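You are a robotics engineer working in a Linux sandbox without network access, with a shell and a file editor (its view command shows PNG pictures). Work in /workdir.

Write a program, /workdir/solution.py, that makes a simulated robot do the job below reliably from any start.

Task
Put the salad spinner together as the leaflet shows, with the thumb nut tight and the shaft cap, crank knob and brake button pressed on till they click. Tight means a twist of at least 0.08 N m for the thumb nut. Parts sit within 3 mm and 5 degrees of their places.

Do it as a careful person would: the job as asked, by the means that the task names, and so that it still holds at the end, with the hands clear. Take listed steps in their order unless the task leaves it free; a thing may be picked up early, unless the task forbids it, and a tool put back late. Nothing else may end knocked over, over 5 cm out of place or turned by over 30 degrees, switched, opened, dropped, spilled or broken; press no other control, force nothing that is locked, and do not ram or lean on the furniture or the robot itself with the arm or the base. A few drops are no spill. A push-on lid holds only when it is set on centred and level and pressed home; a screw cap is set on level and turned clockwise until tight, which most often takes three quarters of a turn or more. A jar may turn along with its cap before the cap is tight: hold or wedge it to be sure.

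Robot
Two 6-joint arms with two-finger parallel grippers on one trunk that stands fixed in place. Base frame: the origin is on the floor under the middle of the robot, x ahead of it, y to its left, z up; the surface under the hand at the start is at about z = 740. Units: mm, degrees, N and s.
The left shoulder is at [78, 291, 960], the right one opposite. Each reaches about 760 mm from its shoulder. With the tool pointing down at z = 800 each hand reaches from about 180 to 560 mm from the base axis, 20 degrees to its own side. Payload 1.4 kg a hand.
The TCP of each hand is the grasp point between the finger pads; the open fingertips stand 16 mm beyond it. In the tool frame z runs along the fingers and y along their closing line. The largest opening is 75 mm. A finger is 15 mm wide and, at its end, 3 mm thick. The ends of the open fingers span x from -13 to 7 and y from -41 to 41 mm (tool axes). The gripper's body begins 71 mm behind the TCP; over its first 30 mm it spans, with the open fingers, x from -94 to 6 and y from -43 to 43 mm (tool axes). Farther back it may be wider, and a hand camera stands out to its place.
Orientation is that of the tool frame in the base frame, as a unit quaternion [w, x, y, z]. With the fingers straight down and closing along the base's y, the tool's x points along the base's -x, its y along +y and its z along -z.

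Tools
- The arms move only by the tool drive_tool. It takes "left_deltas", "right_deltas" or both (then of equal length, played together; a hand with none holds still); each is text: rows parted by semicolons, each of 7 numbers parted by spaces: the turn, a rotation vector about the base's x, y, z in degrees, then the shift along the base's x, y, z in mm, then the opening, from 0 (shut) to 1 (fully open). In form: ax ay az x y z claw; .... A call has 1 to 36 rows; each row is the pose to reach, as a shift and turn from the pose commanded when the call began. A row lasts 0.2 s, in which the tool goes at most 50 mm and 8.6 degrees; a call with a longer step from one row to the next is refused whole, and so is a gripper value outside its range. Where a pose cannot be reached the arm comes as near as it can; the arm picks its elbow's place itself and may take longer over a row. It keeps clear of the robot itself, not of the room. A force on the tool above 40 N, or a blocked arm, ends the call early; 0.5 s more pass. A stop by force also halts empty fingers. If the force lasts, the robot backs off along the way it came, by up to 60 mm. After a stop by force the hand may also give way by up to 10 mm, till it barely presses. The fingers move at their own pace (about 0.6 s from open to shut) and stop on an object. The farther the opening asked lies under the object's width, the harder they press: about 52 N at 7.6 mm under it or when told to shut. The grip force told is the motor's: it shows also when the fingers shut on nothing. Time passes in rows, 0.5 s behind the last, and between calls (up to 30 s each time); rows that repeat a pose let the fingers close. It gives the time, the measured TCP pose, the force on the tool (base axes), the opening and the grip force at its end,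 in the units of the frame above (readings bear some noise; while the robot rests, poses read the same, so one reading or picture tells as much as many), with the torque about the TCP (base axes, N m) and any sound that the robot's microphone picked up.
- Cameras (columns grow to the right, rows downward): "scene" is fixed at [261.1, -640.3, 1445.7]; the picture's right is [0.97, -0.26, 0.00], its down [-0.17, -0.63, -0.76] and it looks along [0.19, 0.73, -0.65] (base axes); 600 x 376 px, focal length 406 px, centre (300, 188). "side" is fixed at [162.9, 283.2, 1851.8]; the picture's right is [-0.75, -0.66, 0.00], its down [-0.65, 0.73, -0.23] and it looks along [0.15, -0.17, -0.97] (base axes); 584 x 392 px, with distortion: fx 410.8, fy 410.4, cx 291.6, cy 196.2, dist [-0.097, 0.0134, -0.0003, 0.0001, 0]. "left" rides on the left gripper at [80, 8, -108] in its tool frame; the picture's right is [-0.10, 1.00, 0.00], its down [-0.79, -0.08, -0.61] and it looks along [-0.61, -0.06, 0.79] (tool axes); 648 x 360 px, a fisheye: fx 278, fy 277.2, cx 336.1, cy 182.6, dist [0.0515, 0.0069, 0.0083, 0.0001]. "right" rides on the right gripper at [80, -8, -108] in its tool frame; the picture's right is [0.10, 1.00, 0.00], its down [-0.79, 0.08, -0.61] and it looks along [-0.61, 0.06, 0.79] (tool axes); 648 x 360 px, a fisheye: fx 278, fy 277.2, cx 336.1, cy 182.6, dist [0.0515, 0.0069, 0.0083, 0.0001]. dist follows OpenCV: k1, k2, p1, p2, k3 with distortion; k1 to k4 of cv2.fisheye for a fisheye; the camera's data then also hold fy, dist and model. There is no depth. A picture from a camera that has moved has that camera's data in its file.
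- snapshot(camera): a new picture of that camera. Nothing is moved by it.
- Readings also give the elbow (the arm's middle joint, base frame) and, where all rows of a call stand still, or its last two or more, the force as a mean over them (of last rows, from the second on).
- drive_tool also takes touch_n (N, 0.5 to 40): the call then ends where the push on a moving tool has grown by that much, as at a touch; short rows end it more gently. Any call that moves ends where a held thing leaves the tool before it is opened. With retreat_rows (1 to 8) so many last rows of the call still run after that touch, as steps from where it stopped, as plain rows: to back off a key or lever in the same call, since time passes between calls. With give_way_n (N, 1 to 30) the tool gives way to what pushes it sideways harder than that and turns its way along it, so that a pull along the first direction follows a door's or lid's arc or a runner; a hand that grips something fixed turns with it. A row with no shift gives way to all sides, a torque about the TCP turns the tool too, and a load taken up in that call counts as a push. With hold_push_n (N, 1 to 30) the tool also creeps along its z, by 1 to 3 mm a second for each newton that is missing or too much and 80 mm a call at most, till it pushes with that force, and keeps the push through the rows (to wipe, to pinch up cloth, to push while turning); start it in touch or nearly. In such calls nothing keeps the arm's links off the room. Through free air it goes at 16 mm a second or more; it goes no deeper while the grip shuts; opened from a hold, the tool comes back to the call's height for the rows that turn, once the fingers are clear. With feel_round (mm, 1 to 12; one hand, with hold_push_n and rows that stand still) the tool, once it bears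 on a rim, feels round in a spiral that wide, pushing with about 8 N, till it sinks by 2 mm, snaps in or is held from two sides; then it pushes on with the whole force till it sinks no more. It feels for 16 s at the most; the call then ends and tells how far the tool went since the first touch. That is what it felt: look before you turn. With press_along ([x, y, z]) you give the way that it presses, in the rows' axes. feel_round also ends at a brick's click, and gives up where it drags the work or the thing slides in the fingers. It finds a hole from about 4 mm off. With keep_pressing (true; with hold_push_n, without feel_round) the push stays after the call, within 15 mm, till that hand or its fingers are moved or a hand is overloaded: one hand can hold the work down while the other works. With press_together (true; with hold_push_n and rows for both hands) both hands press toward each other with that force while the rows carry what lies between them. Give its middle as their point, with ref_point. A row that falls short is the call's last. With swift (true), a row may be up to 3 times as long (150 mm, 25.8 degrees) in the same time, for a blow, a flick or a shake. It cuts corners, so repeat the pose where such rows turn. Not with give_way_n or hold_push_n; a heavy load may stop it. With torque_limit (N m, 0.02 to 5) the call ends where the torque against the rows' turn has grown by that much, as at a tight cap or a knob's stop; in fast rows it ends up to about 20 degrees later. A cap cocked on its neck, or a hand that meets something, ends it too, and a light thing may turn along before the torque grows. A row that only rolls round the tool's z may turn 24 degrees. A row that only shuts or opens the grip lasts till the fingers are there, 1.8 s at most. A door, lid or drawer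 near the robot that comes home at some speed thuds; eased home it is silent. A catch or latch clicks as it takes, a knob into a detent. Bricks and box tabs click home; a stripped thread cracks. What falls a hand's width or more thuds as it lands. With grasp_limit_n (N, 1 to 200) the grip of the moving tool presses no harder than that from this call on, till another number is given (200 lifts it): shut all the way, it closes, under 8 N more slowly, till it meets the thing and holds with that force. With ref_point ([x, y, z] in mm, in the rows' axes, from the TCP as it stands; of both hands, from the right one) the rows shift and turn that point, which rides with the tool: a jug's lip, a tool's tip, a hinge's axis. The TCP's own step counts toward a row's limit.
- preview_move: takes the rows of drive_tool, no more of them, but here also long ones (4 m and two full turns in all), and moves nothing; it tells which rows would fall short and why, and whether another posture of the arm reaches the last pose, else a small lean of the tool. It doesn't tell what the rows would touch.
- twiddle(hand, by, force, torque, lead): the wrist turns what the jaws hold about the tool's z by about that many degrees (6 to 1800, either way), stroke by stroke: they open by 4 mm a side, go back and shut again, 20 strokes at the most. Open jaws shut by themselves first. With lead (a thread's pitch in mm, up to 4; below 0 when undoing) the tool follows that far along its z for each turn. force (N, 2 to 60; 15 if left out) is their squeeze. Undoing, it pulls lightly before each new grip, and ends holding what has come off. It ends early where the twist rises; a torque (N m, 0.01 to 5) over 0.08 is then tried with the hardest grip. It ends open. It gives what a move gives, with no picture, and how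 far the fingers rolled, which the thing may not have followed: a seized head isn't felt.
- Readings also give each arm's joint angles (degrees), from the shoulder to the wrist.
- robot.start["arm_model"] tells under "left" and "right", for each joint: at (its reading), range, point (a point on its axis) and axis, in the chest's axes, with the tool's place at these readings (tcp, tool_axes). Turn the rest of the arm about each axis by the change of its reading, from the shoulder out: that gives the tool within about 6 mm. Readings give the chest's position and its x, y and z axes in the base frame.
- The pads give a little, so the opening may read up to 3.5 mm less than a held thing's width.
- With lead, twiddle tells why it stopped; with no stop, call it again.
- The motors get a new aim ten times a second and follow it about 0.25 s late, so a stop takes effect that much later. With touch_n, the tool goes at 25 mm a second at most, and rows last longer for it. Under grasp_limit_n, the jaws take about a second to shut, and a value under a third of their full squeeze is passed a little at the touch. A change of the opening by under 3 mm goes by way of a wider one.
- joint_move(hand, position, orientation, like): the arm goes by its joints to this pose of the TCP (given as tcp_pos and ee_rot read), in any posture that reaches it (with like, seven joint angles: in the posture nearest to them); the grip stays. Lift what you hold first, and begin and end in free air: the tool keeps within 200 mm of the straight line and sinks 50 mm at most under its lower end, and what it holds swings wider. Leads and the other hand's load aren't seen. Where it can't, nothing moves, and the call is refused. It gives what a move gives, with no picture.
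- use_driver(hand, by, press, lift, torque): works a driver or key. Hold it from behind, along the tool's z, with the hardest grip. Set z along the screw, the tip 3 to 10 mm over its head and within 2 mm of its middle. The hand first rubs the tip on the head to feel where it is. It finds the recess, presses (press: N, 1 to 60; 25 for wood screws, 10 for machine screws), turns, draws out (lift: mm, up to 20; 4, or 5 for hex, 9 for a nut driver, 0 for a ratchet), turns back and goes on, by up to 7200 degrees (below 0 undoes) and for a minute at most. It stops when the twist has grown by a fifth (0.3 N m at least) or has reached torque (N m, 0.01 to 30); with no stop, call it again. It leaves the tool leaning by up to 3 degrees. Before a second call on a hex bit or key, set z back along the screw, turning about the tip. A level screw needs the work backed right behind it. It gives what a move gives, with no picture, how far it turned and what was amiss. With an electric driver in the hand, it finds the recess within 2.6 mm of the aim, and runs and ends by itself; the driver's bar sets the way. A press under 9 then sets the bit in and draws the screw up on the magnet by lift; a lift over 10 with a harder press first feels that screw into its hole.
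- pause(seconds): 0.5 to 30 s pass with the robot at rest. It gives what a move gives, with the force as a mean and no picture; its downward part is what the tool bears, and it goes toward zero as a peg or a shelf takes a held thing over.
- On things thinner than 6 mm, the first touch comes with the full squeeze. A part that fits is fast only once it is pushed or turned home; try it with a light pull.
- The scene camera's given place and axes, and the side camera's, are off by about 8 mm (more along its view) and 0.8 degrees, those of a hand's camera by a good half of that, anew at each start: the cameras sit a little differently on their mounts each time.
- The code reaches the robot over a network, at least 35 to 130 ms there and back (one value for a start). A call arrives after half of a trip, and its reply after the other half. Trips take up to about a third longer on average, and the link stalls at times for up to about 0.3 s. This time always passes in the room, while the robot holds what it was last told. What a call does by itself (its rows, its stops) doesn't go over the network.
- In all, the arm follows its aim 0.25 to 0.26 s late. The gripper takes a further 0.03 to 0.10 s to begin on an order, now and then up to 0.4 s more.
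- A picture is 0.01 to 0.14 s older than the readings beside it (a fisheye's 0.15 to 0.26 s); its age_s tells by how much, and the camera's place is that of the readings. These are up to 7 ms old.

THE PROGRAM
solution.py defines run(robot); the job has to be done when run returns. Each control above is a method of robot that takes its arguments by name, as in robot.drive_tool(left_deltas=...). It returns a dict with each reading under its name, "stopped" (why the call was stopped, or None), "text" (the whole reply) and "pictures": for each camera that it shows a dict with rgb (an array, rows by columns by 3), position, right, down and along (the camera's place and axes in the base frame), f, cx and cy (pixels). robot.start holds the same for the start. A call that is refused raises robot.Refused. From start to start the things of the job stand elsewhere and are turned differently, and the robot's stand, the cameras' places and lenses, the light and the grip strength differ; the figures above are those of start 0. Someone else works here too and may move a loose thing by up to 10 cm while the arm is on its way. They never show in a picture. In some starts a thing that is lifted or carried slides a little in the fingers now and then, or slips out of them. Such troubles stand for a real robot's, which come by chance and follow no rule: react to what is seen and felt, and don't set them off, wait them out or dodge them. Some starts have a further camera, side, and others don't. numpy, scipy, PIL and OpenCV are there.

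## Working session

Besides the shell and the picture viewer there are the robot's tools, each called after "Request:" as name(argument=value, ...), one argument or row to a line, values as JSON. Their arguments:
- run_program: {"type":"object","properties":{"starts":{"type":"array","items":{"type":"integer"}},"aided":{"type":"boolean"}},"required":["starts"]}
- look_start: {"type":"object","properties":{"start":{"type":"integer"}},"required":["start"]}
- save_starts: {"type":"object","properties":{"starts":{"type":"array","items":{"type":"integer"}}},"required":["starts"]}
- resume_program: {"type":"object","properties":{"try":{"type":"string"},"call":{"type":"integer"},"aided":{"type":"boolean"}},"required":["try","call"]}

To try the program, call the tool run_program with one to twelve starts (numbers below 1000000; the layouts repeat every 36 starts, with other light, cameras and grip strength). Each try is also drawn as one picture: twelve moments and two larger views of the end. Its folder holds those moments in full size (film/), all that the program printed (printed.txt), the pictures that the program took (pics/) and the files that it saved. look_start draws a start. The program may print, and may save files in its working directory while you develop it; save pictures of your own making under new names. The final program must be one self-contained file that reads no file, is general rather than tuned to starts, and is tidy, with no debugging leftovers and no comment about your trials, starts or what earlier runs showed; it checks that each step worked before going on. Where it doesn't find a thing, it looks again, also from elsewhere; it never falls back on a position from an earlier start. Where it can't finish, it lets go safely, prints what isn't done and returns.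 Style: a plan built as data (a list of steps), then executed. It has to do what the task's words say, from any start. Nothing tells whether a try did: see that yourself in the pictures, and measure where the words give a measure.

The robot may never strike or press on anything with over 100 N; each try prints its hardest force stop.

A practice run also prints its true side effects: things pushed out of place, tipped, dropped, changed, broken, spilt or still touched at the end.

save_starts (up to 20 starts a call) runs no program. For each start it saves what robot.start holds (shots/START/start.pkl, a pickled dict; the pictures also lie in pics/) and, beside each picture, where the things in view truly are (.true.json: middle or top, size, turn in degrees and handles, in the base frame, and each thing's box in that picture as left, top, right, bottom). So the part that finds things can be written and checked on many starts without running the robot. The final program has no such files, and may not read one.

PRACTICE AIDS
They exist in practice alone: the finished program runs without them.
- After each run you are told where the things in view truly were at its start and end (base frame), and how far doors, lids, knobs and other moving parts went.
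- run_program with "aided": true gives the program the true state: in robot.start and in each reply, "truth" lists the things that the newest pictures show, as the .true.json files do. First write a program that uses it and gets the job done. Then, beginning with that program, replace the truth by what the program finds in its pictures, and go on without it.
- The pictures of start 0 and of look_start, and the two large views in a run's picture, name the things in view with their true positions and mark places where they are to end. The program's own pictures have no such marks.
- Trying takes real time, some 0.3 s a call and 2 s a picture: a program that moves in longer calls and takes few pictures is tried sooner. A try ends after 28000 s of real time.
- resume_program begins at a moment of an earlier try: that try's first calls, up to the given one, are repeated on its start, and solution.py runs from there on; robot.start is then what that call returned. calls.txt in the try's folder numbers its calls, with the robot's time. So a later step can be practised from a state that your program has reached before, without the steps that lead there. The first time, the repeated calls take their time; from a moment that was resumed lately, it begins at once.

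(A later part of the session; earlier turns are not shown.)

```bash
cd /workdir && cat mk.sh && wc -l src/*.py && cat src/p1_geom.py src/p2_shapes.py
```

```text
#!/bin/bash
# ./mk.sh final | ./mk.sh "python lines"
cd /workdir
if [ "$1" = final ]; then cat src/p*.py > solution.py; else cat src/p*.py src/dev.py > solution.py; echo "$1" >> solution.py; fi
python3 -m py_compile solution.py && wc -l solution.py
    78 src/base0.py
    11 src/cal0.py
   107 src/dev.py
    31 src/e1.py
    20 src/e10.py
    21 src/e11.py
    25 src/e12.py
    22 src/e13.py
    40 src/e14.py
    34 src/e2.py
    30 src/e3.py
    79 src/e4.py
    19 src/e5.py
    21 src/e6.py
    14 src/e7.py
    16 src/e8.py
    24 src/e9.py
   182 src/p1_geom.py
   189 src/p2_shapes.py
   301 src/p3_vision.py
   306 src/p4_world.py
   155 src/p5_arms.py
   262 src/p6_plan.py
   467 src/p7_task.py
    33 src/vis0.py
  2487 total
"""Puts the salad spinner together with two arms and their hand cameras.

The parts are known by their shapes. Their places, and the errors of the arms' readings, are
estimated together from the outlines in the pictures. Units: mm, degrees, N.
"""
import math
from dataclasses import dataclass, field
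from itertools import combinations, product

import cv2
import numpy as np
from scipy.spatial import ConvexHull
from scipy.spatial.transform import Rotation

X, Y, Z = np.eye(3)
TABLE_TOP, BOARD_TOP = 740., 752.


class Trouble(Exception):
    """A step did not work out; it may be tried again."""


# ---------------------------------------------------------------- geometry

def norm(v):
    return np.linalg.norm(v, axis=-1)


def unit(v):
    return v / (norm(v)[..., None] + 1e-12)


def turn(vector):
    vector = np.array(vector, float)
    return Rotation.from_rotvec(vector.reshape(-1, 3), degrees=True).as_matrix().reshape(vector.shape + (3,))


def turn_of(matrix):
    return Rotation.from_matrix(matrix).as_rotvec(degrees=True)


def about(axis, degrees):
    return turn(np.asarray(degrees, float)[..., None] * axis)


def pose(place=(0, 0, 0), axes=np.eye(3)):
    place = np.asarray(place, float)
    result = np.zeros(np.broadcast_shapes(place.shape[:-1], axes.shape[:-2]) + (4, 4))
    result[..., :3, :3], result[..., :3, 3], result[..., 3, 3] = axes, place, 1
    return result


def inverse(frame):
    return np.linalg.inv(frame)


def carry(frame, points):
    return np.asarray(points, float) @ np.swapaxes(frame[..., :3, :3], -1, -2) + (
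        frame[:3, 3] if frame.ndim == 2 else frame[..., None, :3, 3])


def shifted(frame, by):
    return pose(by) @ frame


def spun(frame, centre, rotation):
    return pose(centre - rotation @ centre, rotation) @ frame


def tilt_of(axis):
    return np.degrees(np.arccos(np.clip(axis[..., 2], -1, 1)))


def heading(vector):
    return np.degrees(np.arctan2(vector[..., 1], vector[..., 0]))


def wrapped(degrees, period=360):
    return (degrees + period / 2) % period - period / 2


def between(one, other):
    """The shortest turn from one direction to another."""
    hinge = np.cross(one, other)
    return about(unit(hinge), np.degrees(np.arctan2(norm(hinge), one @ other)))


def tool_axes(yaw, pitch):
    """Fingers down, then swung forward by pitch about their closing line, then turned by yaw."""
    return about(Z, yaw) @ about(-Y, pitch) @ np.diag([-1., 1, -1])


def ring(radius, count, height=0., phase=0.):
    angle = (np.arange(count) + phase) * 2 * np.pi / count
    return np.c_[radius * np.cos(angle), radius * np.sin(angle), np.full(count, float(height))]


def grid(*ranges):
    return np.stack(np.meshgrid(*ranges, indexing='ij'), -1).reshape(-1, len(ranges)).astype(float)


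def motions(frame):
    """Twists (shift, turn about the origin) for a mm along and a degree about each axis."""
    axes = frame[:3, :3]
    spin = axes * math.radians(1)
    return np.block([[axes, np.cross(frame[:3, 3], spin.T).T], [np.zeros((3, 3)), spin]])


class Chain:
    """An arm's kinematics: a base joint, three parallel joints and a two-joint wrist."""
    USED = [0, 1, 3, 4, 5, 6]
    REST = np.array([0., 0, 90, 90, 90, 0])
    IDEAL = np.array([Z, Y, Y, Y, X, Z])

    def __init__(self, model, chest):
        self.limits = np.array(model['range'], float)[self.USED]
        at = np.array(model['at'])[self.USED]
        moved, points, axes = np.eye(4), [], []
        for joint, change in zip(self.USED, self.REST - at):
            point, axis = np.add(model['point'][joint], chest), unit(np.array(model['axis'][joint]))
            points.append(carry(moved, point))
            axes.append(moved[:3, :3] @ axis)
            moved = moved @ spun(np.eye(4), point, about(axis, change))
        self.signs = np.sign((np.array(axes) * self.IDEAL).sum(1))
        self.points = np.array(points)
        self.points[:, 1] = self.points[0, 1]
        self.points[4:, 0], self.points[4:, 2] = points[5][0], points[4][2]
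        self.home = pose(carry(moved, np.add(model['tcp'], chest)), tool_axes(0, 0))
        self.base = self.points[0] * [1, 1, 0]

    def links(self, joints):
        """A point on each joint's axis, the axes and the tool's pose."""
        points, axes, moved = [], [], np.eye(4)
        for i, (point, axis) in enumerate(zip(self.points, self.IDEAL * self.signs[:, None])):
            rotation = about(axis, joints[..., i] - self.REST[i])
            moved = moved @ pose(point - rotation @ point, rotation)
            points.append(moved[..., :3, :3] @ point + moved[..., :3, 3])
            axes.append(moved[..., :3, :3] @ axis)
        return np.stack(points, -2), np.stack(axes, -2), moved @ self.home

    def tool(self, joints):
        return self.links(joints)[2]

    def twists(self, joints):
        """The tool's twist for a degree of each joint."""
        points, axes, _ = self.links(joints)
        return np.c_[np.cross(points, axes), axes].T * math.radians(1)

    def joints(self, tool):
        """Joint angles for tool poses; out of reach, the elbow comes out as zero or less."""
        moved = tool @ inverse(self.home)
        centre = moved[..., :3, :3] @ self.points[5] + moved[..., :3, 3] - self.base
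        swing = heading(centre)
        wrist = about(Z, -swing) @ moved[..., :3, :3]
        pitch = np.arctan2(wrist[..., 0, 2], wrist[..., 2, 2])
        flat = (self.points - self.base) @ [1j, 0, 1]
        upper, fore = flat[2] - flat[1], flat[3] - flat[2]
        goal = (1j * norm(centre[..., :2]) + centre[..., 2]
                - (flat[5] - flat[3]) * np.exp(1j * pitch) - flat[1])
        cosine = (abs(goal) ** 2 - abs(upper) ** 2 - abs(fore) ** 2) / (2 * abs(upper * fore))
        elbow = np.arccos(np.clip(cosine, -1, 1)) - np.angle(fore / upper)
        shoulder = np.angle(goal / (upper + fore * np.exp(1j * elbow)))
        angles = np.degrees([np.radians(swing), shoulder, elbow, pitch - shoulder - elbow,
                             np.arcsin(np.clip(-wrist[..., 1, 2], -1, 1)),
                             np.arctan2(wrist[..., 1, 0], wrist[..., 1, 1])])
        result = np.moveaxis(angles, 0, -1) * self.signs + self.REST
        result[..., 2] = np.where(cosine < 1, result[..., 2], -1)
        return result

    def margin(self, joints):
        """Degrees left to the nearest joint limit or to a stretched elbow."""
        room = np.minimum(joints - self.limits[:, 0], self.limits[:, 1] - joints).min(-1)
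        return np.minimum(room, joints[..., 2] - 22)

    def weight_torques(self, joints):
        points, axes, tool = self.links(joints)
        masses = [(1, 1.4, points[..., 1:3, :].mean(-2, keepdims=True)), (3, .5, points[..., 4:5, :]),
                  (2, 1., points[..., 2:4, :].mean(-2, keepdims=True)), (5, .9, carry(tool, [[-30, 0, -95]]))]
        return sum((np.arange(6) <= last) * mass * -9.81e-3 * np.cross(axes, centre - points)[..., 2]
                   for last, mass, centre in masses)


# ---------------------------------------------------------------- shapes

@dataclass
class Solid:
    """A convex piece. Each edge sample holds its place, its tangent and its two faces' normals."""
    colour: str
    corners: np.ndarray
    planes: np.ndarray
    edges: np.ndarray
    opaque: bool = True

    def gap(self, points):
        return (points @ self.planes[:, :3].T + self.planes[:, 3]).max(-1)

    def skin(self):
        return np.r_[self.corners, self.edges[:, 0]]


@dataclass
class Tube:
    """A cone, or with a thin wall the side of a cup."""
    radii: tuple
    heights: tuple
    wall: float = 1e3
    at: tuple = (0, 0)

    def gap(self, points):
        z = points[..., 2]
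        off = norm(points[..., :2] - self.at) - np.interp(z, self.heights, self.radii)
        return np.maximum.reduce([off, -off - self.wall, z - self.heights[1], self.heights[0] - z])

    def skin(self):
        inner = [(r, self.heights[0]) for r in np.arange(self.radii[0] - 20, max(0, self.radii[0] - self.wall), -20)]
        return np.concatenate([ring(r, int(8 + r / 3), z) for r, z in [*zip(self.radii, self.heights), *inner]]
                              ) + [*self.at, 0]


def rod(radius, low, high, at=(0, 0)):
    return Tube((radius, radius), (low, high), at=at)


def samples(points, tangents, one, other):
    return np.stack(np.broadcast_arrays(points, tangents, one, other), -2).reshape(-1, 4, 3)


def drum(colour, radius, low, high, top=None, at=(0, 0), opaque=True):
    top = radius if top is None else top
    count, shift = int(np.clip(top * 2.4, 12, 96)), np.r_[at, 0]
    slope = Z * (radius - top) / (high - low)
    out = ring(1, count)
    edges = [samples(out * r + Z * z + shift, np.cross(Z, out), unit(out + slope), face)
             for r, z, face in ((radius, low, -Z), (top, high, Z))]
    out, rungs = ring(1, 36), int(np.clip((high - low) / 3, 0, 8))
    for part in (np.arange(rungs) + .5) / max(rungs, 1):
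        points = out * (radius + (top - radius) * part) + Z * (low + (high - low) * part) + shift
        edges.append(samples(points, unit(Z * (high - low) + out * (top - radius)),
                             unit(ring(1, 36, phase=.5) + slope), unit(ring(1, 36, phase=-.5) + slope)))
    out = ring(1, min(count, 48))
    corners = np.r_[out * radius + Z * low, out * top + Z * high] + shift
    sides = unit(out + slope)
    planes = np.r_[np.c_[sides, -(sides * corners[:len(out)]).sum(1)], [[0, 0, -1, low], [0, 0, 1, -high]]]
    return Solid(colour, corners, planes, np.concatenate(edges), opaque)


def prism(colour, corners, spacing=4., opaque=True):
    corners = np.array(corners, float)
    planes = np.unique(ConvexHull(corners).equations.round(5), axis=0)
    touching = abs(corners @ planes[:, :3].T + planes[:, 3]) < 1e-2
    edges = []
    for a, b in combinations(range(len(planes)), 2):
        ends = corners[touching[:, a] & touching[:, b]]
        if len(ends) == 2:
            count = round(norm(ends[1] - ends[0]) / spacing)
            points = ends[0] + np.outer((np.arange(count) + .5) / max(count, 1), ends[1] - ends[0])
            edges.append(samples(points, unit(ends[1] - ends[0]), planes[a, :3], planes[b, :3]))
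    return Solid(colour, corners, planes, np.concatenate(edges), opaque)


def block(colour, xs, ys, zs, spacing=4., opaque=True):
    return prism(colour, list(product(xs, ys, zs)), spacing, opaque)


def teeth(count, root, tip, half_width, low, high):
    tooth = [(r, side * w, z) for r, w, zs in ((root - .5, half_width, (low, high)), (tip, .55, (low + 1.5, high - 1.5)))
             for side in (1, -1) for z in zs]
    return [prism('red', tooth @ about(Z, 360 * (i + .5) / count).T, 6.) for i in range(count)]


def mark(colour, points, tangents, facing=Z):
    """A flat contour with the named colour on its left; it hides nothing."""
    return colour, samples(points, tangents, facing, np.cross(tangents, facing))


def round_mark(colour, radius, height, count, at=(0, 0), inside=1):
    out = ring(1, count)
    return mark(colour, out * radius + np.r_[at, height], np.cross(Z, out) * inside)


def straight_mark(colour, start, end, count):
    start, end = np.array(start, float), np.array(end, float)
    return mark(colour, start + np.outer((np.arange(count) + .5) / count, end - start), unit(end - start))


class Shape:
    def __init__(self, solids, marks=(), period=0., creased=False):
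        self.solids, self.period = solids, period
        self.corners = np.concatenate([s.corners for s in solids])
        self.height = self.corners[:, 2].max()
        self.radius = norm(self.corners[:, :2]).max()
        self.middle = (self.corners.min(0) + self.corners.max(0)) / 2
        self.extent = norm(self.corners - self.middle).max()
        contours = [(s.colour, s.edges) for s in solids if s.colour] + list(marks)
        self.edges = np.concatenate([np.zeros((0, 4, 3))] + [e for _, e in contours])
        self.colours = np.array([c for c, e in contours for _ in e], dtype='U8')
        self.is_mark = np.arange(len(self.edges)) >= sum(len(s.edges) for s in solids if s.colour)
        self.is_crease = creased & ~self.is_mark & (abs((self.edges[:, 2] * self.edges[:, 3]).sum(1)) < .3)
        self.planes = np.concatenate([s.planes for s in solids])
        self.starts = np.cumsum([0] + [len(s.planes) for s in solids[:-1]])
        self.opaque = np.array([s.opaque for s in solids])
        self.solid_colours = np.array([s.colour for s in solids], dtype='U8')

    def hit(self, origin, rays):
        """Depth and colour of the first opaque solid on each ray."""
        rate, room = rays @ self.planes[:, :3].T + 1e-12, -(self.planes[:, :3] @ origin + self.planes[:, 3])
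        depth = room / rate
        enter = np.maximum.reduceat(np.where(rate < 0, depth, -np.inf), self.starts, axis=1)
        leave = np.minimum.reduceat(np.where(rate > 0, depth, np.inf), self.starts, axis=1)
        enter[(enter >= leave) | (enter <= 0) | ~self.opaque] = np.inf
        return enter.min(1), self.solid_colours[enter.argmin(1)]


STUD, PEG, HANDLE, CRANK_PIN = (45., 0.), (0., -60.), (-47.5, 0.), (25., 0.)
BOARD_FRONT, BOARD_BACK, BOARD_SIDE, TABLE_FRONT = -164.4, 150., 429.3, -204.2

SHAPES = {
    'board': Shape(
        [block('', (BOARD_FRONT, 165), (-BOARD_SIDE, BOARD_SIDE), (-12, 0), 500.),
         block('', (BOARD_BACK, 165), (-BOARD_SIDE, BOARD_SIDE), (0, 26), 500.)],
        [straight_mark('light', (BOARD_FRONT, BOARD_SIDE, 0), (BOARD_FRONT, -BOARD_SIDE, 0), 70),
         straight_mark('any', (TABLE_FRONT, BOARD_SIDE, -12), (TABLE_FRONT, -BOARD_SIDE, -12), 50),
         straight_mark('light', (BOARD_FRONT, -BOARD_SIDE, 0), (BOARD_BACK, -BOARD_SIDE, 0), 20),
         straight_mark('light', (BOARD_BACK, BOARD_SIDE, 0), (BOARD_FRONT, BOARD_SIDE, 0), 20)]),
    'bowl': Shape(
        [drum('', 76, 0, 95, top=89, opaque=False), drum('white', 15.8, 7.2, 8.4)],
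        [round_mark('tinted', 60.3, .6, 60, inside=-1), round_mark('any', 88.7, 95.4, 72)]),
    'basket': Shape([drum('green', 62.5, 0, 70, top=76.5), drum('green', 78.2, 70, 75.6, top=79.4)]),
    'disc': Shape([drum('yellow', 78.9, 7, 9.8), drum('', 70, 0, 7), drum('yellow', 6, 10, 21.5),
                   drum('yellow', 4.3, 21.5, 33), drum('yellow', 3, 33, 42)]),
    'lid': Shape(
        [drum('white', 93.5, 8.2, 11.1), drum('', 84, 0, 8), block('green', (-55.3, -39.8), (-32, 32), (11, 33)),
         drum('metal', 4, 11.2, 32, at=STUD), drum('metal', 3, 32, 43, at=STUD), drum('', 6, 11.2, 19, at=PEG)],
        [round_mark('any', 6.2, 11.2, 12)], period=360),
    'gear': Shape([drum('red', 9.6, 0, 12)] + teeth(10, 9.6, 14.6, 2.1, 0, 12), period=36),
    'wheel': Shape([drum('red', 29.6, 0, 11), drum('red', 9, 11, 21), drum('metal', 3, 11, 24, at=CRANK_PIN)]
                   + teeth(26, 29.6, 34.5, 2.1, .5, 10.5), period=360 / 26),
    'cap': Shape([drum('green', 9.75, .3, 16)], creased=True),
    'nut': Shape([drum('black', 11.75, 0, 16)], creased=True),
    'knob': Shape([drum('pale', 8.5, .4, 32)], [round_mark('white', 8.5, 32, 20)]),
    'button': Shape([drum('orange', 12.75, 0, 12.1), drum('orange', 12.75, 12.1, 14, top=5)], creased=True),
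}


def finger(side):
    outline = [(6.27, 0, 15), (-5.4, 0, 15), (6.27, 2.72, 15), (-5.4, 2.72, 15),
               (6.27, 0, -11), (-27.6, 0, -11), (6.27, 7.3, -11), (-20, 7.3, -11)]
    root = outline[4:] + [(6.27, 0, -71), (-79, 0, -71), (6.27, 24, -52), (6.27, 24, -71), (-60, 20, -71)]
    return Shape([prism('black', np.multiply(outline, (1, side, 1)), 2.5),
                  prism('', np.multiply(root, (1, side, 1)), 50.)])


FINGERS = {1: finger(1), -1: finger(-1)}
PALM = Shape([block('', (-94, 7), (-45, 45), (-105, -68), 25.), block('', (-25, 8), (-62, 62), (-82, -64), 25.),
              block('', (-76, -12), (-32, 32), (-190, -105), 45.), block('', (-12, 70), (-8, 8), (-124, -108), 25.),
              block('', (68, 104), (-22, 22), (-134, -98), 20.)])

# The room that each thing takes up. The table and the leaflet behind it go with the board.
BULK = {
    'board': SHAPES['board'].solids + [
        block('', (TABLE_FRONT, 900), (-900, 900), (-50, -12), 5e3),
        prism('', [(x, y, z) for y in (-330, 330) for x, z in ((190, -12), (400, -12), (260, 270), (400, 270))], 5e3)],
    'bowl': [Tube((76, 90), (0, 96), 4), rod(76, 0, 8)],
    'basket': [Tube((63, 80), (0, 76), 5), rod(63, 0, 4), rod(10, 0, 62)],
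    'disc': [rod(79, 0, 10), rod(6, 10, 22), rod(4.6, 22, 42)],
    'lid': [rod(94, 0, 11), block('', (-56, -40), (-32, 32), (11, 33), 20.), rod(4, 11, 43, STUD), rod(6, 11, 19, PEG)],
    'wheel': [rod(34.5, 0, 11), rod(9, 11, 21), rod(3, 11, 24, CRANK_PIN)],
    **{name: [rod(SHAPES[name].radius, 0, SHAPES[name].height)] for name in ('gear', 'cap', 'nut', 'knob', 'button')}}
SKIN = {name: np.concatenate([piece.skin() for piece in pieces]) for name, pieces in BULK.items()}
```

```bash
cd /workdir && cat src/p3_vision.py src/p4_world.py
```

```text
# ---------------------------------------------------------------- pictures

WOOD = np.log([208., 156., 89.])


def ramp(value, low, high):
    return np.clip((value - low) / (high - low), 0, 1)


def likeness(colour, rgb):
    """How much each pixel looks like the named colour, from 0 to 1."""
    logs = np.log(rgb + 8) - WOOD
    warm, deep = logs[..., 0] - logs[..., 1], logs[..., 1] - logs[..., 2]
    bright, greenish = np.log(rgb.max(-1) + 8) - WOOD[0], deep / 2 - warm
    if colour == 'green':
        return ramp(-warm, .14, .3) * ramp(greenish, .15, .3)
    if colour == 'yellow':
        return ramp(deep, .2, .4) * ramp(greenish, .1, .25) * ramp(warm, -.38, -.24)
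    if colour == 'red':
        return ramp(warm - deep, .25, .55) * ramp(warm, 0, .15)
    if colour == 'orange':
        return ramp(warm - .25 * np.minimum(deep, .6) + .15 * bright, .08, .28) * ramp(deep - warm, -.5, -.3)
    if colour == 'tinted':
        return ramp(greenish, .04, .15)
    neutral = ramp(-abs(greenish), -.25, -.13)
    if colour == 'black':
        return ramp(-bright - .8 * np.minimum(deep, 0), .7, 1.2) * neutral
    return ramp(-deep, .1, .3) * ramp(bright, -1., -.6) * neutral


def pixels(image, spots):
    flat = np.asarray(spots, np.float32).reshape(-1, 2)
    padded = np.resize(flat, (len(flat) // 512 + 1, 512, 2))
    values = cv2.remap(image, padded, None, cv2.INTER_LINEAR, borderMode=cv2.BORDER_REPLICATE)
    return values.reshape((-1,) + image.shape[2:])[:len(flat)].reshape(spots.shape[:-1] + image.shape[2:])


class Picture:
    """A hand camera's picture, with the stances of both arms when it was taken."""

    def __init__(self, data, side, stances, gains):
        self.side, self.stances = side, stances
        self.rgb = cv2.GaussianBlur((data['rgb'] * gains).astype(np.float32), (0, 0), .6)
        self.focal, self.centre = np.array([data['f'], data['fy']]), np.array([data['cx'], data['cy']])
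        self.angles = np.linspace(0, 1.7, 1000)
        self.radii = self.angles * np.polyval(np.r_[data['dist'][::-1], 1], self.angles ** 2)
        axes = Rotation.from_matrix(np.array([data['right'], data['down'], data['along']]).T).as_matrix()
        self.mount = inverse(stances[side].read) @ pose(data['position'], axes)

    def project(self, points):
        off_axis = norm(points[..., :2]) + 1e-9
        radius = np.interp(np.arctan2(off_axis, points[..., 2]), self.angles, self.radii)
        return points[..., :2] * (radius / off_axis)[..., None] * self.focal + self.centre

    def rays(self, spots):
        flat = (spots - self.centre) / self.focal
        angle = np.interp(norm(flat), self.radii, self.angles)[..., None]
        return np.concatenate([unit(flat) * np.sin(angle), np.cos(angle)], -1)

    def contains(self, spots):
        size = np.array(self.rgb.shape[1::-1])
        return ((spots > 3) & (spots < size - 4)).all(-1) & (norm(spots - self.centre) < 1.17 * self.focal[0])

    def edges(self, spots, normals, colours, reach):
        """Along each normal, the offset of the edge that suits the colour best, and how well."""
        steps = np.arange(-reach - 3, reach + 3.01, .5)
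        rgb = pixels(self.rgb, spots[:, None] + steps[:, None] * normals[:, None])
        logs = np.log(rgb + 12)
        tone = 2 * logs - 1.35 * logs.mean(-1, keepdims=True)
        slope = norm(np.gradient(tone, axis=1))
        suits = np.full((len(spots), len(steps) - 8), .5)
        for colour in set(colours) - {'any', 'pale', 'metal', 'crease'}:
            these = colours == colour
            if colour == 'light':
                level = logs[these].sum(-1)
                suits[these] = .6 * (level[:, 2:-6] > level[:, 6:-2])
            else:
                like = likeness(colour, rgb[these])
                suits[these] = .1 + .25 * like[:, :-8] + .65 * np.maximum(like[:, :-8] - like[:, 8:], 0)
        peak = (slope[:, 4:-4] >= slope[:, 3:-5]) & (slope[:, 4:-4] > slope[:, 5:-3])
        worth = peak * ramp(slope[:, 4:-4], .008, .06) * suits
        best = (worth * np.exp(-(steps[4:-4] / reach) ** 2)).argmax(1)
        rows = np.arange(len(spots))
        window = best[:, None] + np.arange(1, 8)
        steep = norm(np.gradient(rgb, axis=1))[rows[:, None], window]
        steep = np.maximum(steep - .5 * steep.max(1, keepdims=True), 0) + 1e-9
        return (steep * steps[window]).sum(1) / steep.sum(1), worth[rows, best]


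# ---------------------------------------------------------------- what is believed

class Belief:
    """One Gaussian over all errors, in named blocks."""

    def __init__(self):
        self.mean, self.cov, self.at = np.zeros(0), np.zeros((0, 0)), {}

    def __getitem__(self, key):
        return self.mean[self.at[key]]

    def copy(self):
        twin = Belief()
        twin.mean, twin.cov, twin.at = self.mean.copy(), self.cov.copy(), dict(self.at)
        return twin

    def reset(self, key, spread, mean=0.):
        if key not in self.at:
            self.at[key] = np.arange(len(spread)) + len(self.mean)
            self.mean, self.cov = np.pad(self.mean, (0, len(spread))), np.pad(self.cov, (0, len(spread)))
        at = self.at[key]
        self.mean[at], self.cov[at], self.cov[:, at] = mean, 0, 0
        self.loosen(key, spread)

    def loosen(self, key, spread):
        self.cov[self.at[key], self.at[key]] += np.square(spread)

    def follow(self, key, earlier, kept, spread):
        """A new block that keeps a share of an earlier one."""
        self.reset(key, np.sqrt(1 - kept ** 2) * spread)
        new, old = self.at[key], self.at[earlier]
        self.mean[new] = kept * self.mean[old]
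        step = np.eye(len(self.mean))
        step[new, old] = kept
        self.cov = step @ self.cov @ step.T

    def drop(self, key):
        kept = np.setdiff1d(np.arange(len(self.mean)), self.at.pop(key))
        self.mean, self.cov = self.mean[kept], self.cov[np.ix_(kept, kept)]
        self.at = {k: np.searchsorted(kept, at) for k, at in self.at.items()}

    def spread(self, key):
        return np.sqrt(np.abs(self.cov[self.at[key], self.at[key]]))


@dataclass
class Stance:
    """An arm's readings at one moment; stray names the error that belongs to just this posture."""
    side: str
    chain: Chain
    read: np.ndarray
    width: float
    stray: tuple = None

    def __post_init__(self):
        self.joints = self.chain.joints(self.read)
        self.torques = self.chain.weight_torques(self.joints)

    def frame(self, belief):
        """The tool's true pose, and its twist for each entry of the belief."""
        side, slopes = self.side, np.zeros((6, len(belief.mean)))
        offsets = [key for key in ((side, 'zero'), self.stray) if key in belief.at]
        joints = self.joints + belief[side, 'sag'] * self.torques + sum(belief[key] for key in offsets)
        twists = self.chain.twists(joints)
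        twists[:3] += np.cross(belief[side, 'base'], twists[3:].T).T
        for key in offsets:
            slopes[:, belief.at[key]] = twists
        slopes[:, belief.at[side, 'sag']] = twists * self.torques
        slopes[:3, belief.at[side, 'base']] = np.eye(3)
        return shifted(self.chain.tool(joints), belief[side, 'base']), slopes


@dataclass
class Body:
    """Where a part is: rest is its pose on its carrier, which is None, a part or an arm."""
    carrier: str
    rest: np.ndarray


def nudge(error):
    return pose(error[:3], turn(error[3:]))


class Sight:
    """All known things as one picture's camera should see them, given a belief."""

    def __init__(self, picture, bodies, belief):
        self.picture, self.bodies, self.belief = picture, bodies, belief
        self.frames = {side: stance.frame(belief) for side, stance in picture.stances.items()}
        self.frames[None] = np.eye(4), np.zeros((6, len(belief.mean)))
        tool, slopes = self.frames[picture.side]
        self.camera = tool @ picture.mount @ nudge(belief[picture.side, 'mount'])
        self.camera_slopes = slopes.copy()
        self.camera_slopes[:, belief.at[picture.side, 'mount']] = motions(self.camera)
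        self.eye, self.to_camera = self.camera[:3, 3], inverse(self.camera)
        self.shapes = {name: SHAPES[name] for name in bodies}
        for side, stance in picture.stances.items():
            tool, slopes = self.frames[side]
            self.shapes[side] = PALM
            for way, shape in FINGERS.items():
                self.shapes[side, way] = shape
                self.frames[side, way] = tool @ pose(Y * way * stance.width / 2), slopes

    def frame(self, name):
        if name not in self.frames:
            body = self.bodies[name]
            carrier, slopes = self.frame(body.carrier)
            frame, slopes = carrier @ body.rest @ nudge(self.belief[name]), slopes.copy()
            slopes[:, self.belief.at[name]] = motions(frame)
            self.frames[name] = frame, slopes
        return self.frames[name]

    def project(self, points):
        return self.picture.project(carry(self.to_camera, points))

    def cast(self, spots, but=()):
        """Depth and colour of the nearest known thing behind each pixel."""
        rays = self.picture.rays(spots) @ self.camera[:3, :3].T
        depths, colours = np.full(len(rays), np.inf), np.full(len(rays), 'none', 'U8')
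        for name, shape in self.shapes.items():
            frame = self.frame(name)[0]
            towards = carry(frame, shape.middle) - self.eye
            near = np.flatnonzero(norm(np.cross(rays, towards)) < shape.extent)
            if len(near) and name not in but:
                depth, colour = shape.hit((self.eye - frame[:3, 3]) @ frame[:3, :3], rays[near] @ frame[:3, :3])
                nearer = depth < depths[near]
                depths[near[nearer]] = depth[nearer]
                colours[near[nearer]] = 'wood' if name == 'board' else colour[nearer]
        return depths, colours

    def outline(self, name):
        """The visible outline of a thing: points in its own frame, pixels, normals and colours."""
        shape, frame = self.shapes[name], self.frame(name)[0]
        points, tangents, one, other = shape.edges.transpose(1, 0, 2)
        towards = (self.eye - frame[:3, 3]) @ frame[:3, :3] - points
        front, back = (one * towards).sum(1) > 0, (other * towards).sum(1) > 0
        crease = shape.is_crease & front & back
        keep = np.flatnonzero(np.where(shape.is_mark, front, front != back) | crease)
        inner, colours = (shape.is_mark | crease)[keep], np.where(crease, 'crease', shape.colours)[keep]
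        outward = np.where(shape.is_mark[:, None], other, one + other)
        spots, along, out = (self.project(carry(frame, points[keep] + .05 * step[keep]))
                             for step in (0 * points, tangents, outward))
        normals = unit((along - spots)[:, ::-1] * [1, -1])
        normals *= np.sign(((out - spots) * normals).sum(1))[:, None]
        clear = norm(towards[keep]) * .975 - 1
        beside, colour = self.cast(spots + 1.5 * normals)
        within = self.cast(spots - 1.5 * normals, but=[name])[0]
        distinct = inner | ((colour != colours) & (colour != ''))
        seen = self.picture.contains(spots) & (np.minimum(beside, within) > clear) & distinct
        return points[keep][seen], spots[seen], normals[seen], colours[seen]

    def misfit(self, name, points, targets, normals):
        """Each outline point's distance from its edge in pixels, and its slope by the thing's twist."""
        points = carry(self.frame(name)[0], points)
        spots = self.project(points)
        slope = np.stack([((self.project(points + .05 * axis) - spots) * normals).sum(1) / .05
                          for axis in (X, Y, Z)], 1)
        return ((spots - targets) * normals).sum(1), np.c_[slope, np.cross(points, slope)]


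@dataclass
class Fit:
    belief: Belief
    expected: dict = field(default_factory=dict)
    matched: dict = field(default_factory=dict)

    def share(self, name):
        """The share of a thing's outline that the pictures confirm."""
        return self.matched.get(name, 0) / (self.expected.get(name, 0) + 3)


FAINT = {'any': .5, 'crease': .7, 'pale': .6, 'metal': .3, 'light': .7}


def fit_outlines(pictures, bodies, prior, names, reaches, start=None):
    """Moves the belief until the outlines of the named things lie on the pictures' edges."""
    belief = prior.copy()
    belief.mean = belief.mean if start is None else start.copy()
    for reach in reaches:
        fit, matches, sights = Fit(belief), [], [Sight(p, bodies, belief) for p in pictures]
        for (index, sight), name in product(enumerate(sights), names):
            if isinstance(name, tuple) and name[0] != sight.picture.side:
                continue
            points, spots, normals, colours = sight.outline(name)
            if len(points) >= 4:
                offsets, worth = sight.picture.edges(spots, normals, colours, reach)
                trust = np.array([FAINT.get(colour, 1.) for colour in colours])
                good = ramp(worth, .08, .3)
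                matches.append((index, name, points, spots + offsets[:, None] * normals, normals, good * trust))
                fit.expected[name] = fit.expected.get(name, 0) + trust.sum()
                fit.matched[name] = fit.matched.get(name, 0) + (trust * good) @ np.exp(-(offsets / 1.1) ** 2)
        size = len(belief.mean)
        for again in range(2):
            sights = [Sight(p, bodies, belief) for p in pictures] if again else sights
            curvature, pull = np.zeros((size, size)), np.zeros(size)
            for index, name, points, targets, normals, trust in matches:
                sight = sights[index]
                misses, slopes = sight.misfit(name, points, targets, normals)
                weights = trust / (1 + (misses / (.45 * reach)) ** 2) ** 2
                weights /= (.16 * reach) ** 2 * max(1, len(points) / 40)
                rows = np.c_[slopes, misses, np.ones(len(points))]
                sums = rows.T @ (rows * weights[:, None])
                sums -= np.outer(sums[7], sums[7]) / (sums[7, 7] + 1 / .2 ** 2)
                link = sight.frame(name)[1] - sight.camera_slopes
                curvature += link.T @ sums[:6, :6] @ link
                pull += link.T @ sums[:6, 6]
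            belief.cov = np.linalg.solve(np.eye(size) + prior.cov @ curvature, prior.cov)
            belief.mean = prior.mean + belief.cov @ (curvature @ (belief.mean - prior.mean) - pull)
    belief.cov = (belief.cov + belief.cov.T) / 2
    return fit


# ---------------------------------------------------------------- finding things

SIDES = ('left', 'right')
STRAY, STRAY_RANGE = np.array([.14, .09, .09, .1, .1, .1]), 25.
COLOUR = {'bowl': 'tinted', 'basket': 'green', 'disc': 'yellow', 'lid': 'white', 'wheel': 'red', 'gear': 'red',
          'cap': 'green', 'nut': 'black', 'knob': 'white', 'button': 'orange'}
LARGE = ('lid', 'disc', 'basket', 'bowl')
SMALL = ('wheel', 'gear', 'cap', 'nut', 'knob', 'button')
TOOTHED, TUMBLING = ('wheel', 'gear'), SMALL[1:]
< truncated lines 311-346 >
...      stance.stray = earlier.stray
            else:
                self.count += 1
                stance.stray = 'stray', self.count
                if earlier is None:
                    self.belief.reset(stance.stray, STRAY)
                else:
                    self.belief.follow(stance.stray, earlier.stray, .93 * math.exp(-way / STRAY_RANGE), STRAY)
            self.stances[side] = stance
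        return dict(self.stances)

    def accept(self, fit):
        self.belief = fit.belief
        for name, body in self.bodies.items():
            body.rest = body.rest @ nudge(self.belief[name])
            self.belief.mean[self.belief.at[name]] = 0
        current = [stance.stray for stance in self.stances.values()]
        for key in [k for k in self.belief.at if k[0] == 'stray' and k[1] < self.count - 4 and k not in current]:
            self.belief.drop(key)

    def put(self, name, rest, spread, carrier=None):
        self.bodies[name] = Body(carrier, rest)
        self.belief.reset(name, spread)

    def frame(self, name):
        """The pose of a thing that is not held."""
        body = self.bodies[name]
        return body.rest if body.carrier is None else self.frame(body.carrier) @ body.rest

    def middle(self, name):
        return carry(self.frame(name), Z * SHAPES[name].height / 2)

    def root(self, name):
        carrier = self.bodies[name].carrier
        return self.root(carrier) if carrier in self.bodies else carrier or name

    def sight(self, picture, belief=None):
        return Sight(picture, self.bodies, belief or self.belief)

    def fit(self, pictures, names, reaches=(6, 4, 2.5, 1.5, 1.5)):
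        return fit_outlines(pictures, self.bodies, self.belief, names, reaches)

    def overhead(self, pictures, colour, xs, ys, heights, but):
        """For each picture, a colour's map on a level surface, and where nothing known hides it."""
        cells = grid(xs, ys)
        points = np.c_[cells, heights(cells)]
        for picture in pictures:
            sight = self.sight(picture)
            coarse = grid(range(0, picture.rgb.shape[0], 4), range(0, picture.rgb.shape[1], 4))[:, ::-1]
            depths = sight.cast(coarse, but)[0].reshape(-(-picture.rgb.shape[0] // 4), -1)
            depths = cv2.erode(np.minimum(depths, 5e3).astype(np.float32), np.ones((3, 3)))
            spots, away = sight.project(points), norm(points - sight.eye)
            seen = picture.contains(spots) & (pixels(depths, spots / 4) > away - 3)
            sharpness = np.clip((sight.eye[2] - points[:, 2]) / away * (400 / away) ** 2, 0, 2)
            like = pixels(likeness(colour, picture.rgb).astype(np.float32), spots)
            yield [a.reshape(len(xs), -1).astype(np.float32) for a in (like * seen, seen, sharpness)]

    def ground(self, places, lid_counts=False):
        """The height of the board, the table or the mounted lid at these places."""
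        if 'board' not in self.bodies:
            return np.full(places.shape[:-1], BOARD_TOP)
        x, y = np.moveaxis(places[..., :2] - self.bodies['board'].rest[:2, 3], -1, 0)
        heights = np.where((x > BOARD_FRONT) & (abs(y) < BOARD_SIDE), BOARD_TOP, TABLE_TOP)
        if lid_counts and self.bodies['lid'].carrier == 'bowl':
            top = carry(self.frame('lid'), 11 * Z)
            return np.where(norm(places[..., :2] - top[:2]) < 90, top[2], heights)
        return heights

    def search(self, name, pictures, around=None, within=150.):
        """The likeliest places of a part as (score, foot), best first."""
        lift, but = PATTERN[name][0], [name, 'board']
        if name in LARGE and name in self.bodies and self.root(name) == 'bowl':
            lift += self.frame(name)[2, 3] - BOARD_TOP
            but += [other for other in self.bodies if self.root(other) == 'bowl']
        low, high = np.array([150., -640]), np.array([780., 680])
        if 'board' in self.bodies:
            board = self.bodies['board'].rest[:2, 3]
            low, high = board + [TABLE_FRONT - 5, -600], board + [190, 600]
        if around is not None:
            low, high = np.maximum(low, around[:2] - within), np.minimum(high, around[:2] + within)
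        border = PATTERN[name][1][-1][1]
        xs, ys = (np.arange(a - border, b + border, CELL) for a, b in zip(low, high))
        total, weights = 0, .3
        for like, seen, sharpness in self.overhead(pictures, COLOUR[name], xs, ys,
                                                   lambda cells: self.ground(cells, name in SMALL) + lift, but):
            score, covered = 0, 1
            for inner, outer, weight in PATTERN[name][1]:
                area = cv2.filter2D(seen, -1, window(inner, outer))
                score = score + weight * cv2.filter2D(like, -1, window(inner, outer)) / np.maximum(area, .02)
                covered = covered * ramp(area, *((.3, .9) if weight > 0 else (0, .3)))
            total, weights = total + score * covered * sharpness, weights + covered * sharpness
        score, cells = (total / weights).ravel(), grid(xs, ys)
        score[((cells < low) | (cells > high)).any(1)] = 0
        found = []
        for _ in range(3):
            best = cells[score.argmax()]
            found.append((score.max(), np.r_[best, self.ground(best, name in SMALL)]))
            score[norm(cells - best) < border] = 0
        return found

    def amount(self, pictures, colour, points, but, belief=None):
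        """The mean likeness at points (any shape, the last but one axis is averaged) where they are in view."""
        total, count = 0, 1e-6
        for picture in pictures:
            sight = self.sight(picture, belief)
            flat = points.reshape(-1, 3)
            spots = sight.project(flat)
            seen = picture.contains(spots) & (sight.cast(spots, but)[0] > norm(flat - sight.eye) - 3)
            like = likeness(colour, pixels(picture.rgb, spots))
            total = total + (like * seen).reshape(points.shape[:-1]).sum(-1)
            count = count + seen.reshape(points.shape[:-1]).sum(-1)
        return total / count

    def find_handle(self, pictures, frame):
        """The lid's pose with the turn that its green handle shows."""
        yaws = np.arange(0, 360, 3)
        patch = grid((-6, 0, 6), range(-30, 31, 10), (26, 33)) + [*HANDLE, 0]
        options = frame @ pose(axes=about(Z, yaws))
        green = self.amount(pictures, 'green', carry(options, patch), ['lid'])
        return options[(green + np.roll(green, 3) + np.roll(green, -3)).argmax()]

    def find_pin(self, pictures, frame):
        """The wheel's pose with the turn that its metal pin shows."""
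        options = frame @ pose(axes=about(Z, np.arange(26) * 360 / 26))
        top, stem = (carry(options, np.concatenate([ring(1.5, 5, z) for z in heights]) + [*CRANK_PIN, 0])
                     for heights in ((24,), (14, 17, 20)))
        return options[(self.amount(pictures, 'white', top, ['wheel'])
                        - self.amount(pictures, 'red', stem, ['wheel'])).argmax()]

    def find_mount(self, picture):
        """A first guess of how the camera sits, from the outlines of the fingers."""
        sight, key = self.sight(picture), (picture.side, 'mount')
        steps = grid(np.arange(-9, 9.1, .75), np.arange(-9, 9.1, .75), np.arange(-15, 15.1, 1.5))
        dark, score = np.log(picture.rgb.max(-1) + 8), 0
        for way in FINGERS:
            points, _, normals, _ = sight.outline((picture.side, way))
            points = carry(sight.to_camera @ sight.frame((picture.side, way))[0], points)
            spots = picture.project(points - steps[:, None])
            step = pixels(dark, spots + 1.5 * normals) - pixels(dark, spots - 1.5 * normals)
            score = score + np.clip(step, -.5, .5).sum(1)
        return key, steps, score

    def find_board(self, pictures):
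        """The board's place from its front and side edges, near the bowl that stands on it."""
        guess = self.bodies['bowl'].rest[:3, 3] * [1, 1, 0] + [-45, 0, BOARD_TOP]
        self.put('board', pose(guess), [3, 3, 0, 0, 0, .2])
        points, _, _, outward = SHAPES['board'].edges[SHAPES['board'].colours == 'light'].transpose(1, 0, 2)
        steps = np.arange(-120, 120, 1.5)
        for axis in (X, Y):
            edge, score = abs(outward @ axis) > .5, 0
            for picture in pictures:
                sight = self.sight(picture)
                trial = points[edge] + guess + steps[:, None, None] * axis
                spots = [sight.project(trial + way * outward[edge]) for way in (-2, 2)]
                inside, outside = (np.log(pixels(picture.rgb, s)[..., 2] + 8) for s in spots)
                score = score + (np.clip(inside - outside, -.3, .3) * picture.contains(spots[0])).sum(1)
            guess = guess + axis * steps[(score * np.exp(-(steps / 150) ** 2)).argmax()]
        self.put('board', pose(guess), [3, 3, 0, 0, 0, .2])

    def calibrate(self, pictures):
        """Finds the large parts in pictures from many postures, and with them the arms' errors."""
        fingers = list(product(SIDES, FINGERS))
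        for side in SIDES:
            guesses = [self.find_mount(p) for p in pictures if p.side == side]
            key, steps, _ = guesses[0]
            self.belief.mean[self.belief.at[key][:3]] = steps[sum(score for _, _, score in guesses).argmax()]
        for name in LARGE:
            score, foot = self.search(name, pictures)[0]
            if score < .1:
                raise Trouble(f'the {name} is not to be seen')
            lean = 5 if name in ('lid', 'disc') else 0
            self.put(name, pose(foot), [15, 15, lean + .2, lean + .1, lean + .1, 8 * (name == 'lid')])
        self.bodies['lid'].rest = self.find_handle(pictures, self.bodies['lid'].rest)
        prior = self.belief
        self.belief = self.fit(pictures, fingers, (2.5, 1.5)).belief
        self.belief = self.fit(pictures, LARGE, (24, 20, 16, 12, 8, 6, 4, 3)).belief
        lid = self.sight(pictures[0]).frame('lid')[0]
        self.bodies['lid'].rest = self.find_handle(pictures, lid) @ inverse(nudge(self.belief['lid']))
        self.find_board(pictures)
        prior.reset('board', self.belief.spread('board'))
        fit = fit_outlines(pictures, self.bodies, prior, fingers + ['board', *LARGE], (4, 3, 2, 1.5, 1.5),
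                           self.belief.mean)
        if min(fit.share(name) for name in LARGE) < .25:
            raise Trouble('the pictures do not agree')
        self.accept(fit)
        self.balance(pictures)
        return fit

    def balance(self, pictures):
        """Takes each camera's colour cast out, by the colour of the board."""
        points = carry(self.bodies['board'].rest, grid(range(-150, 100, 20), range(-400, 400, 20), [0]))
        for side in SIDES:
            own, colours = [p for p in pictures if p.side == side], []
            for picture in own:
                sight = self.sight(picture)
                spots = sight.project(points)
                colours += list(pixels(picture.rgb, spots[picture.contains(spots) & (sight.cast(spots)[1] == 'wood')]))
            cast = np.log(np.array(colours) + 8) - WOOD
            gains = np.exp(-np.median(cast - cast[:, 1:2], axis=0))
            self.gains[side] *= gains
            for picture in own:
                picture.rgb *= gains

    def rests(self, name, foot):
        """The ways in which a part may rest near a place, as (pose, spread, handicap)."""
        shape, around = SHAPES[name], ring(SHAPES[name].radius + 12, 16)
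        levels = self.ground(foot + around) if foot[2] < 800 else foot[2:]
        phases = about(Z, np.arange(3) * shape.period / 3) if name in TOOTHED else [np.eye(3)]
        twist = min(shape.period / 5, 8)
        options = [(pose(np.r_[foot[:2], level], axes), [8, 8, .3, .3, .3, twist], 0)
                   for level in set(levels) for axes in phases]

        def tipped(way, tilt, height, spread, phase=np.eye(3)):
            axes = about(Z, way) @ about(Y, tilt) @ about(Z, -way * (name == 'lid')) @ phase
            options.append((pose(np.r_[foot[:2], height] - axes[:, 2] * shape.height / 2, axes), spread, .05))

        if len(set(levels)) > 1:
            downhill = 90 * round(heading(around[levels == TABLE_TOP].mean(0)) / 90)
            for tilt, phase in product((20, 45) if name in TUMBLING else (400 / shape.radius,), phases):
                tipped(downhill, tilt, 748 + shape.height / 2, [8, 8, 4, 8, 8, twist], phase)
        for way, level in product(range(0, 180, 30) if name in TUMBLING else (), set(levels)):
            tipped(way, 90, level + shape.radius, [1, 8, 8, 12, 2, 2 * twist])
        return options

    def choose(self, name, pictures, options, carrier=None, reach=10):
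        """Sets a part to the option that fits best. Returns that fit, and its lead over other tilts."""
        reaches, trials = [r for r in (16, 10, 6, 4) if r <= reach] + [2.5, 1.5, 1.5], []
        for rest, spread, handicap in options:
            self.put(name, rest, spread, carrier)
            fit = self.fit(pictures, [name], reaches)
            trials.append((fit.share(name) - handicap, (rest @ nudge(fit.belief[name]))[:3, 2], self.bodies[name], fit))
        score, axis, self.bodies[name], fit = max(trials, key=lambda trial: trial[0])
        return fit, score - max((trial[0] for trial in trials if abs(trial[1] @ axis) < .92), default=0)

    def upside_down(self, name, pictures):
        """Whether the hole, which is in the foot alone, shows at the end that is taken for the top."""
        shape, evidence = SHAPES[name], 0
        for picture, (height, way) in product(pictures, ((0, -1), (shape.height, 1))):
            sight = self.sight(picture)
            frame = sight.frame(name)[0]
            points = carry(frame, np.r_[ring(1.4, 12, height), ring(.68 * shape.radius, 12, height)])
            spots, towards = sight.project(points), sight.eye - points[0]
            seen = picture.contains(spots) & (sight.cast(spots, [name])[0] > norm(towards) - 8)
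            if seen[:12].all() and seen[12:].sum() > 5:
                level = np.log(pixels(picture.rgb, spots).max(-1) + 4)
                darker = np.median(level[12:][seen[12:]]) - np.median(level[:12])
                view = ramp(way * unit(towards) @ frame[:3, 2], .25, .6) * min(1, 200 / norm(towards)) ** 4
                evidence += way * view * (np.clip(darker, 0, .8) - .3)
        return evidence > 0

    def turn_to(self, name, frame):
        """Gives a part another pose of the same outline."""
        body, at = self.bodies[name], self.belief.at[name]
        change = inverse(self.frame(name)) @ frame
        body.rest, step = body.rest @ change, np.eye(len(self.belief.mean))
        step[np.ix_(at, at)] = np.linalg.solve(motions(change), motions(np.eye(4)))
        self.belief.cov = step @ self.belief.cov @ step.T

    def turn_over(self, name):
        self.turn_to(name, self.frame(name) @ pose(Z * SHAPES[name].height, about(X, 180)))
```

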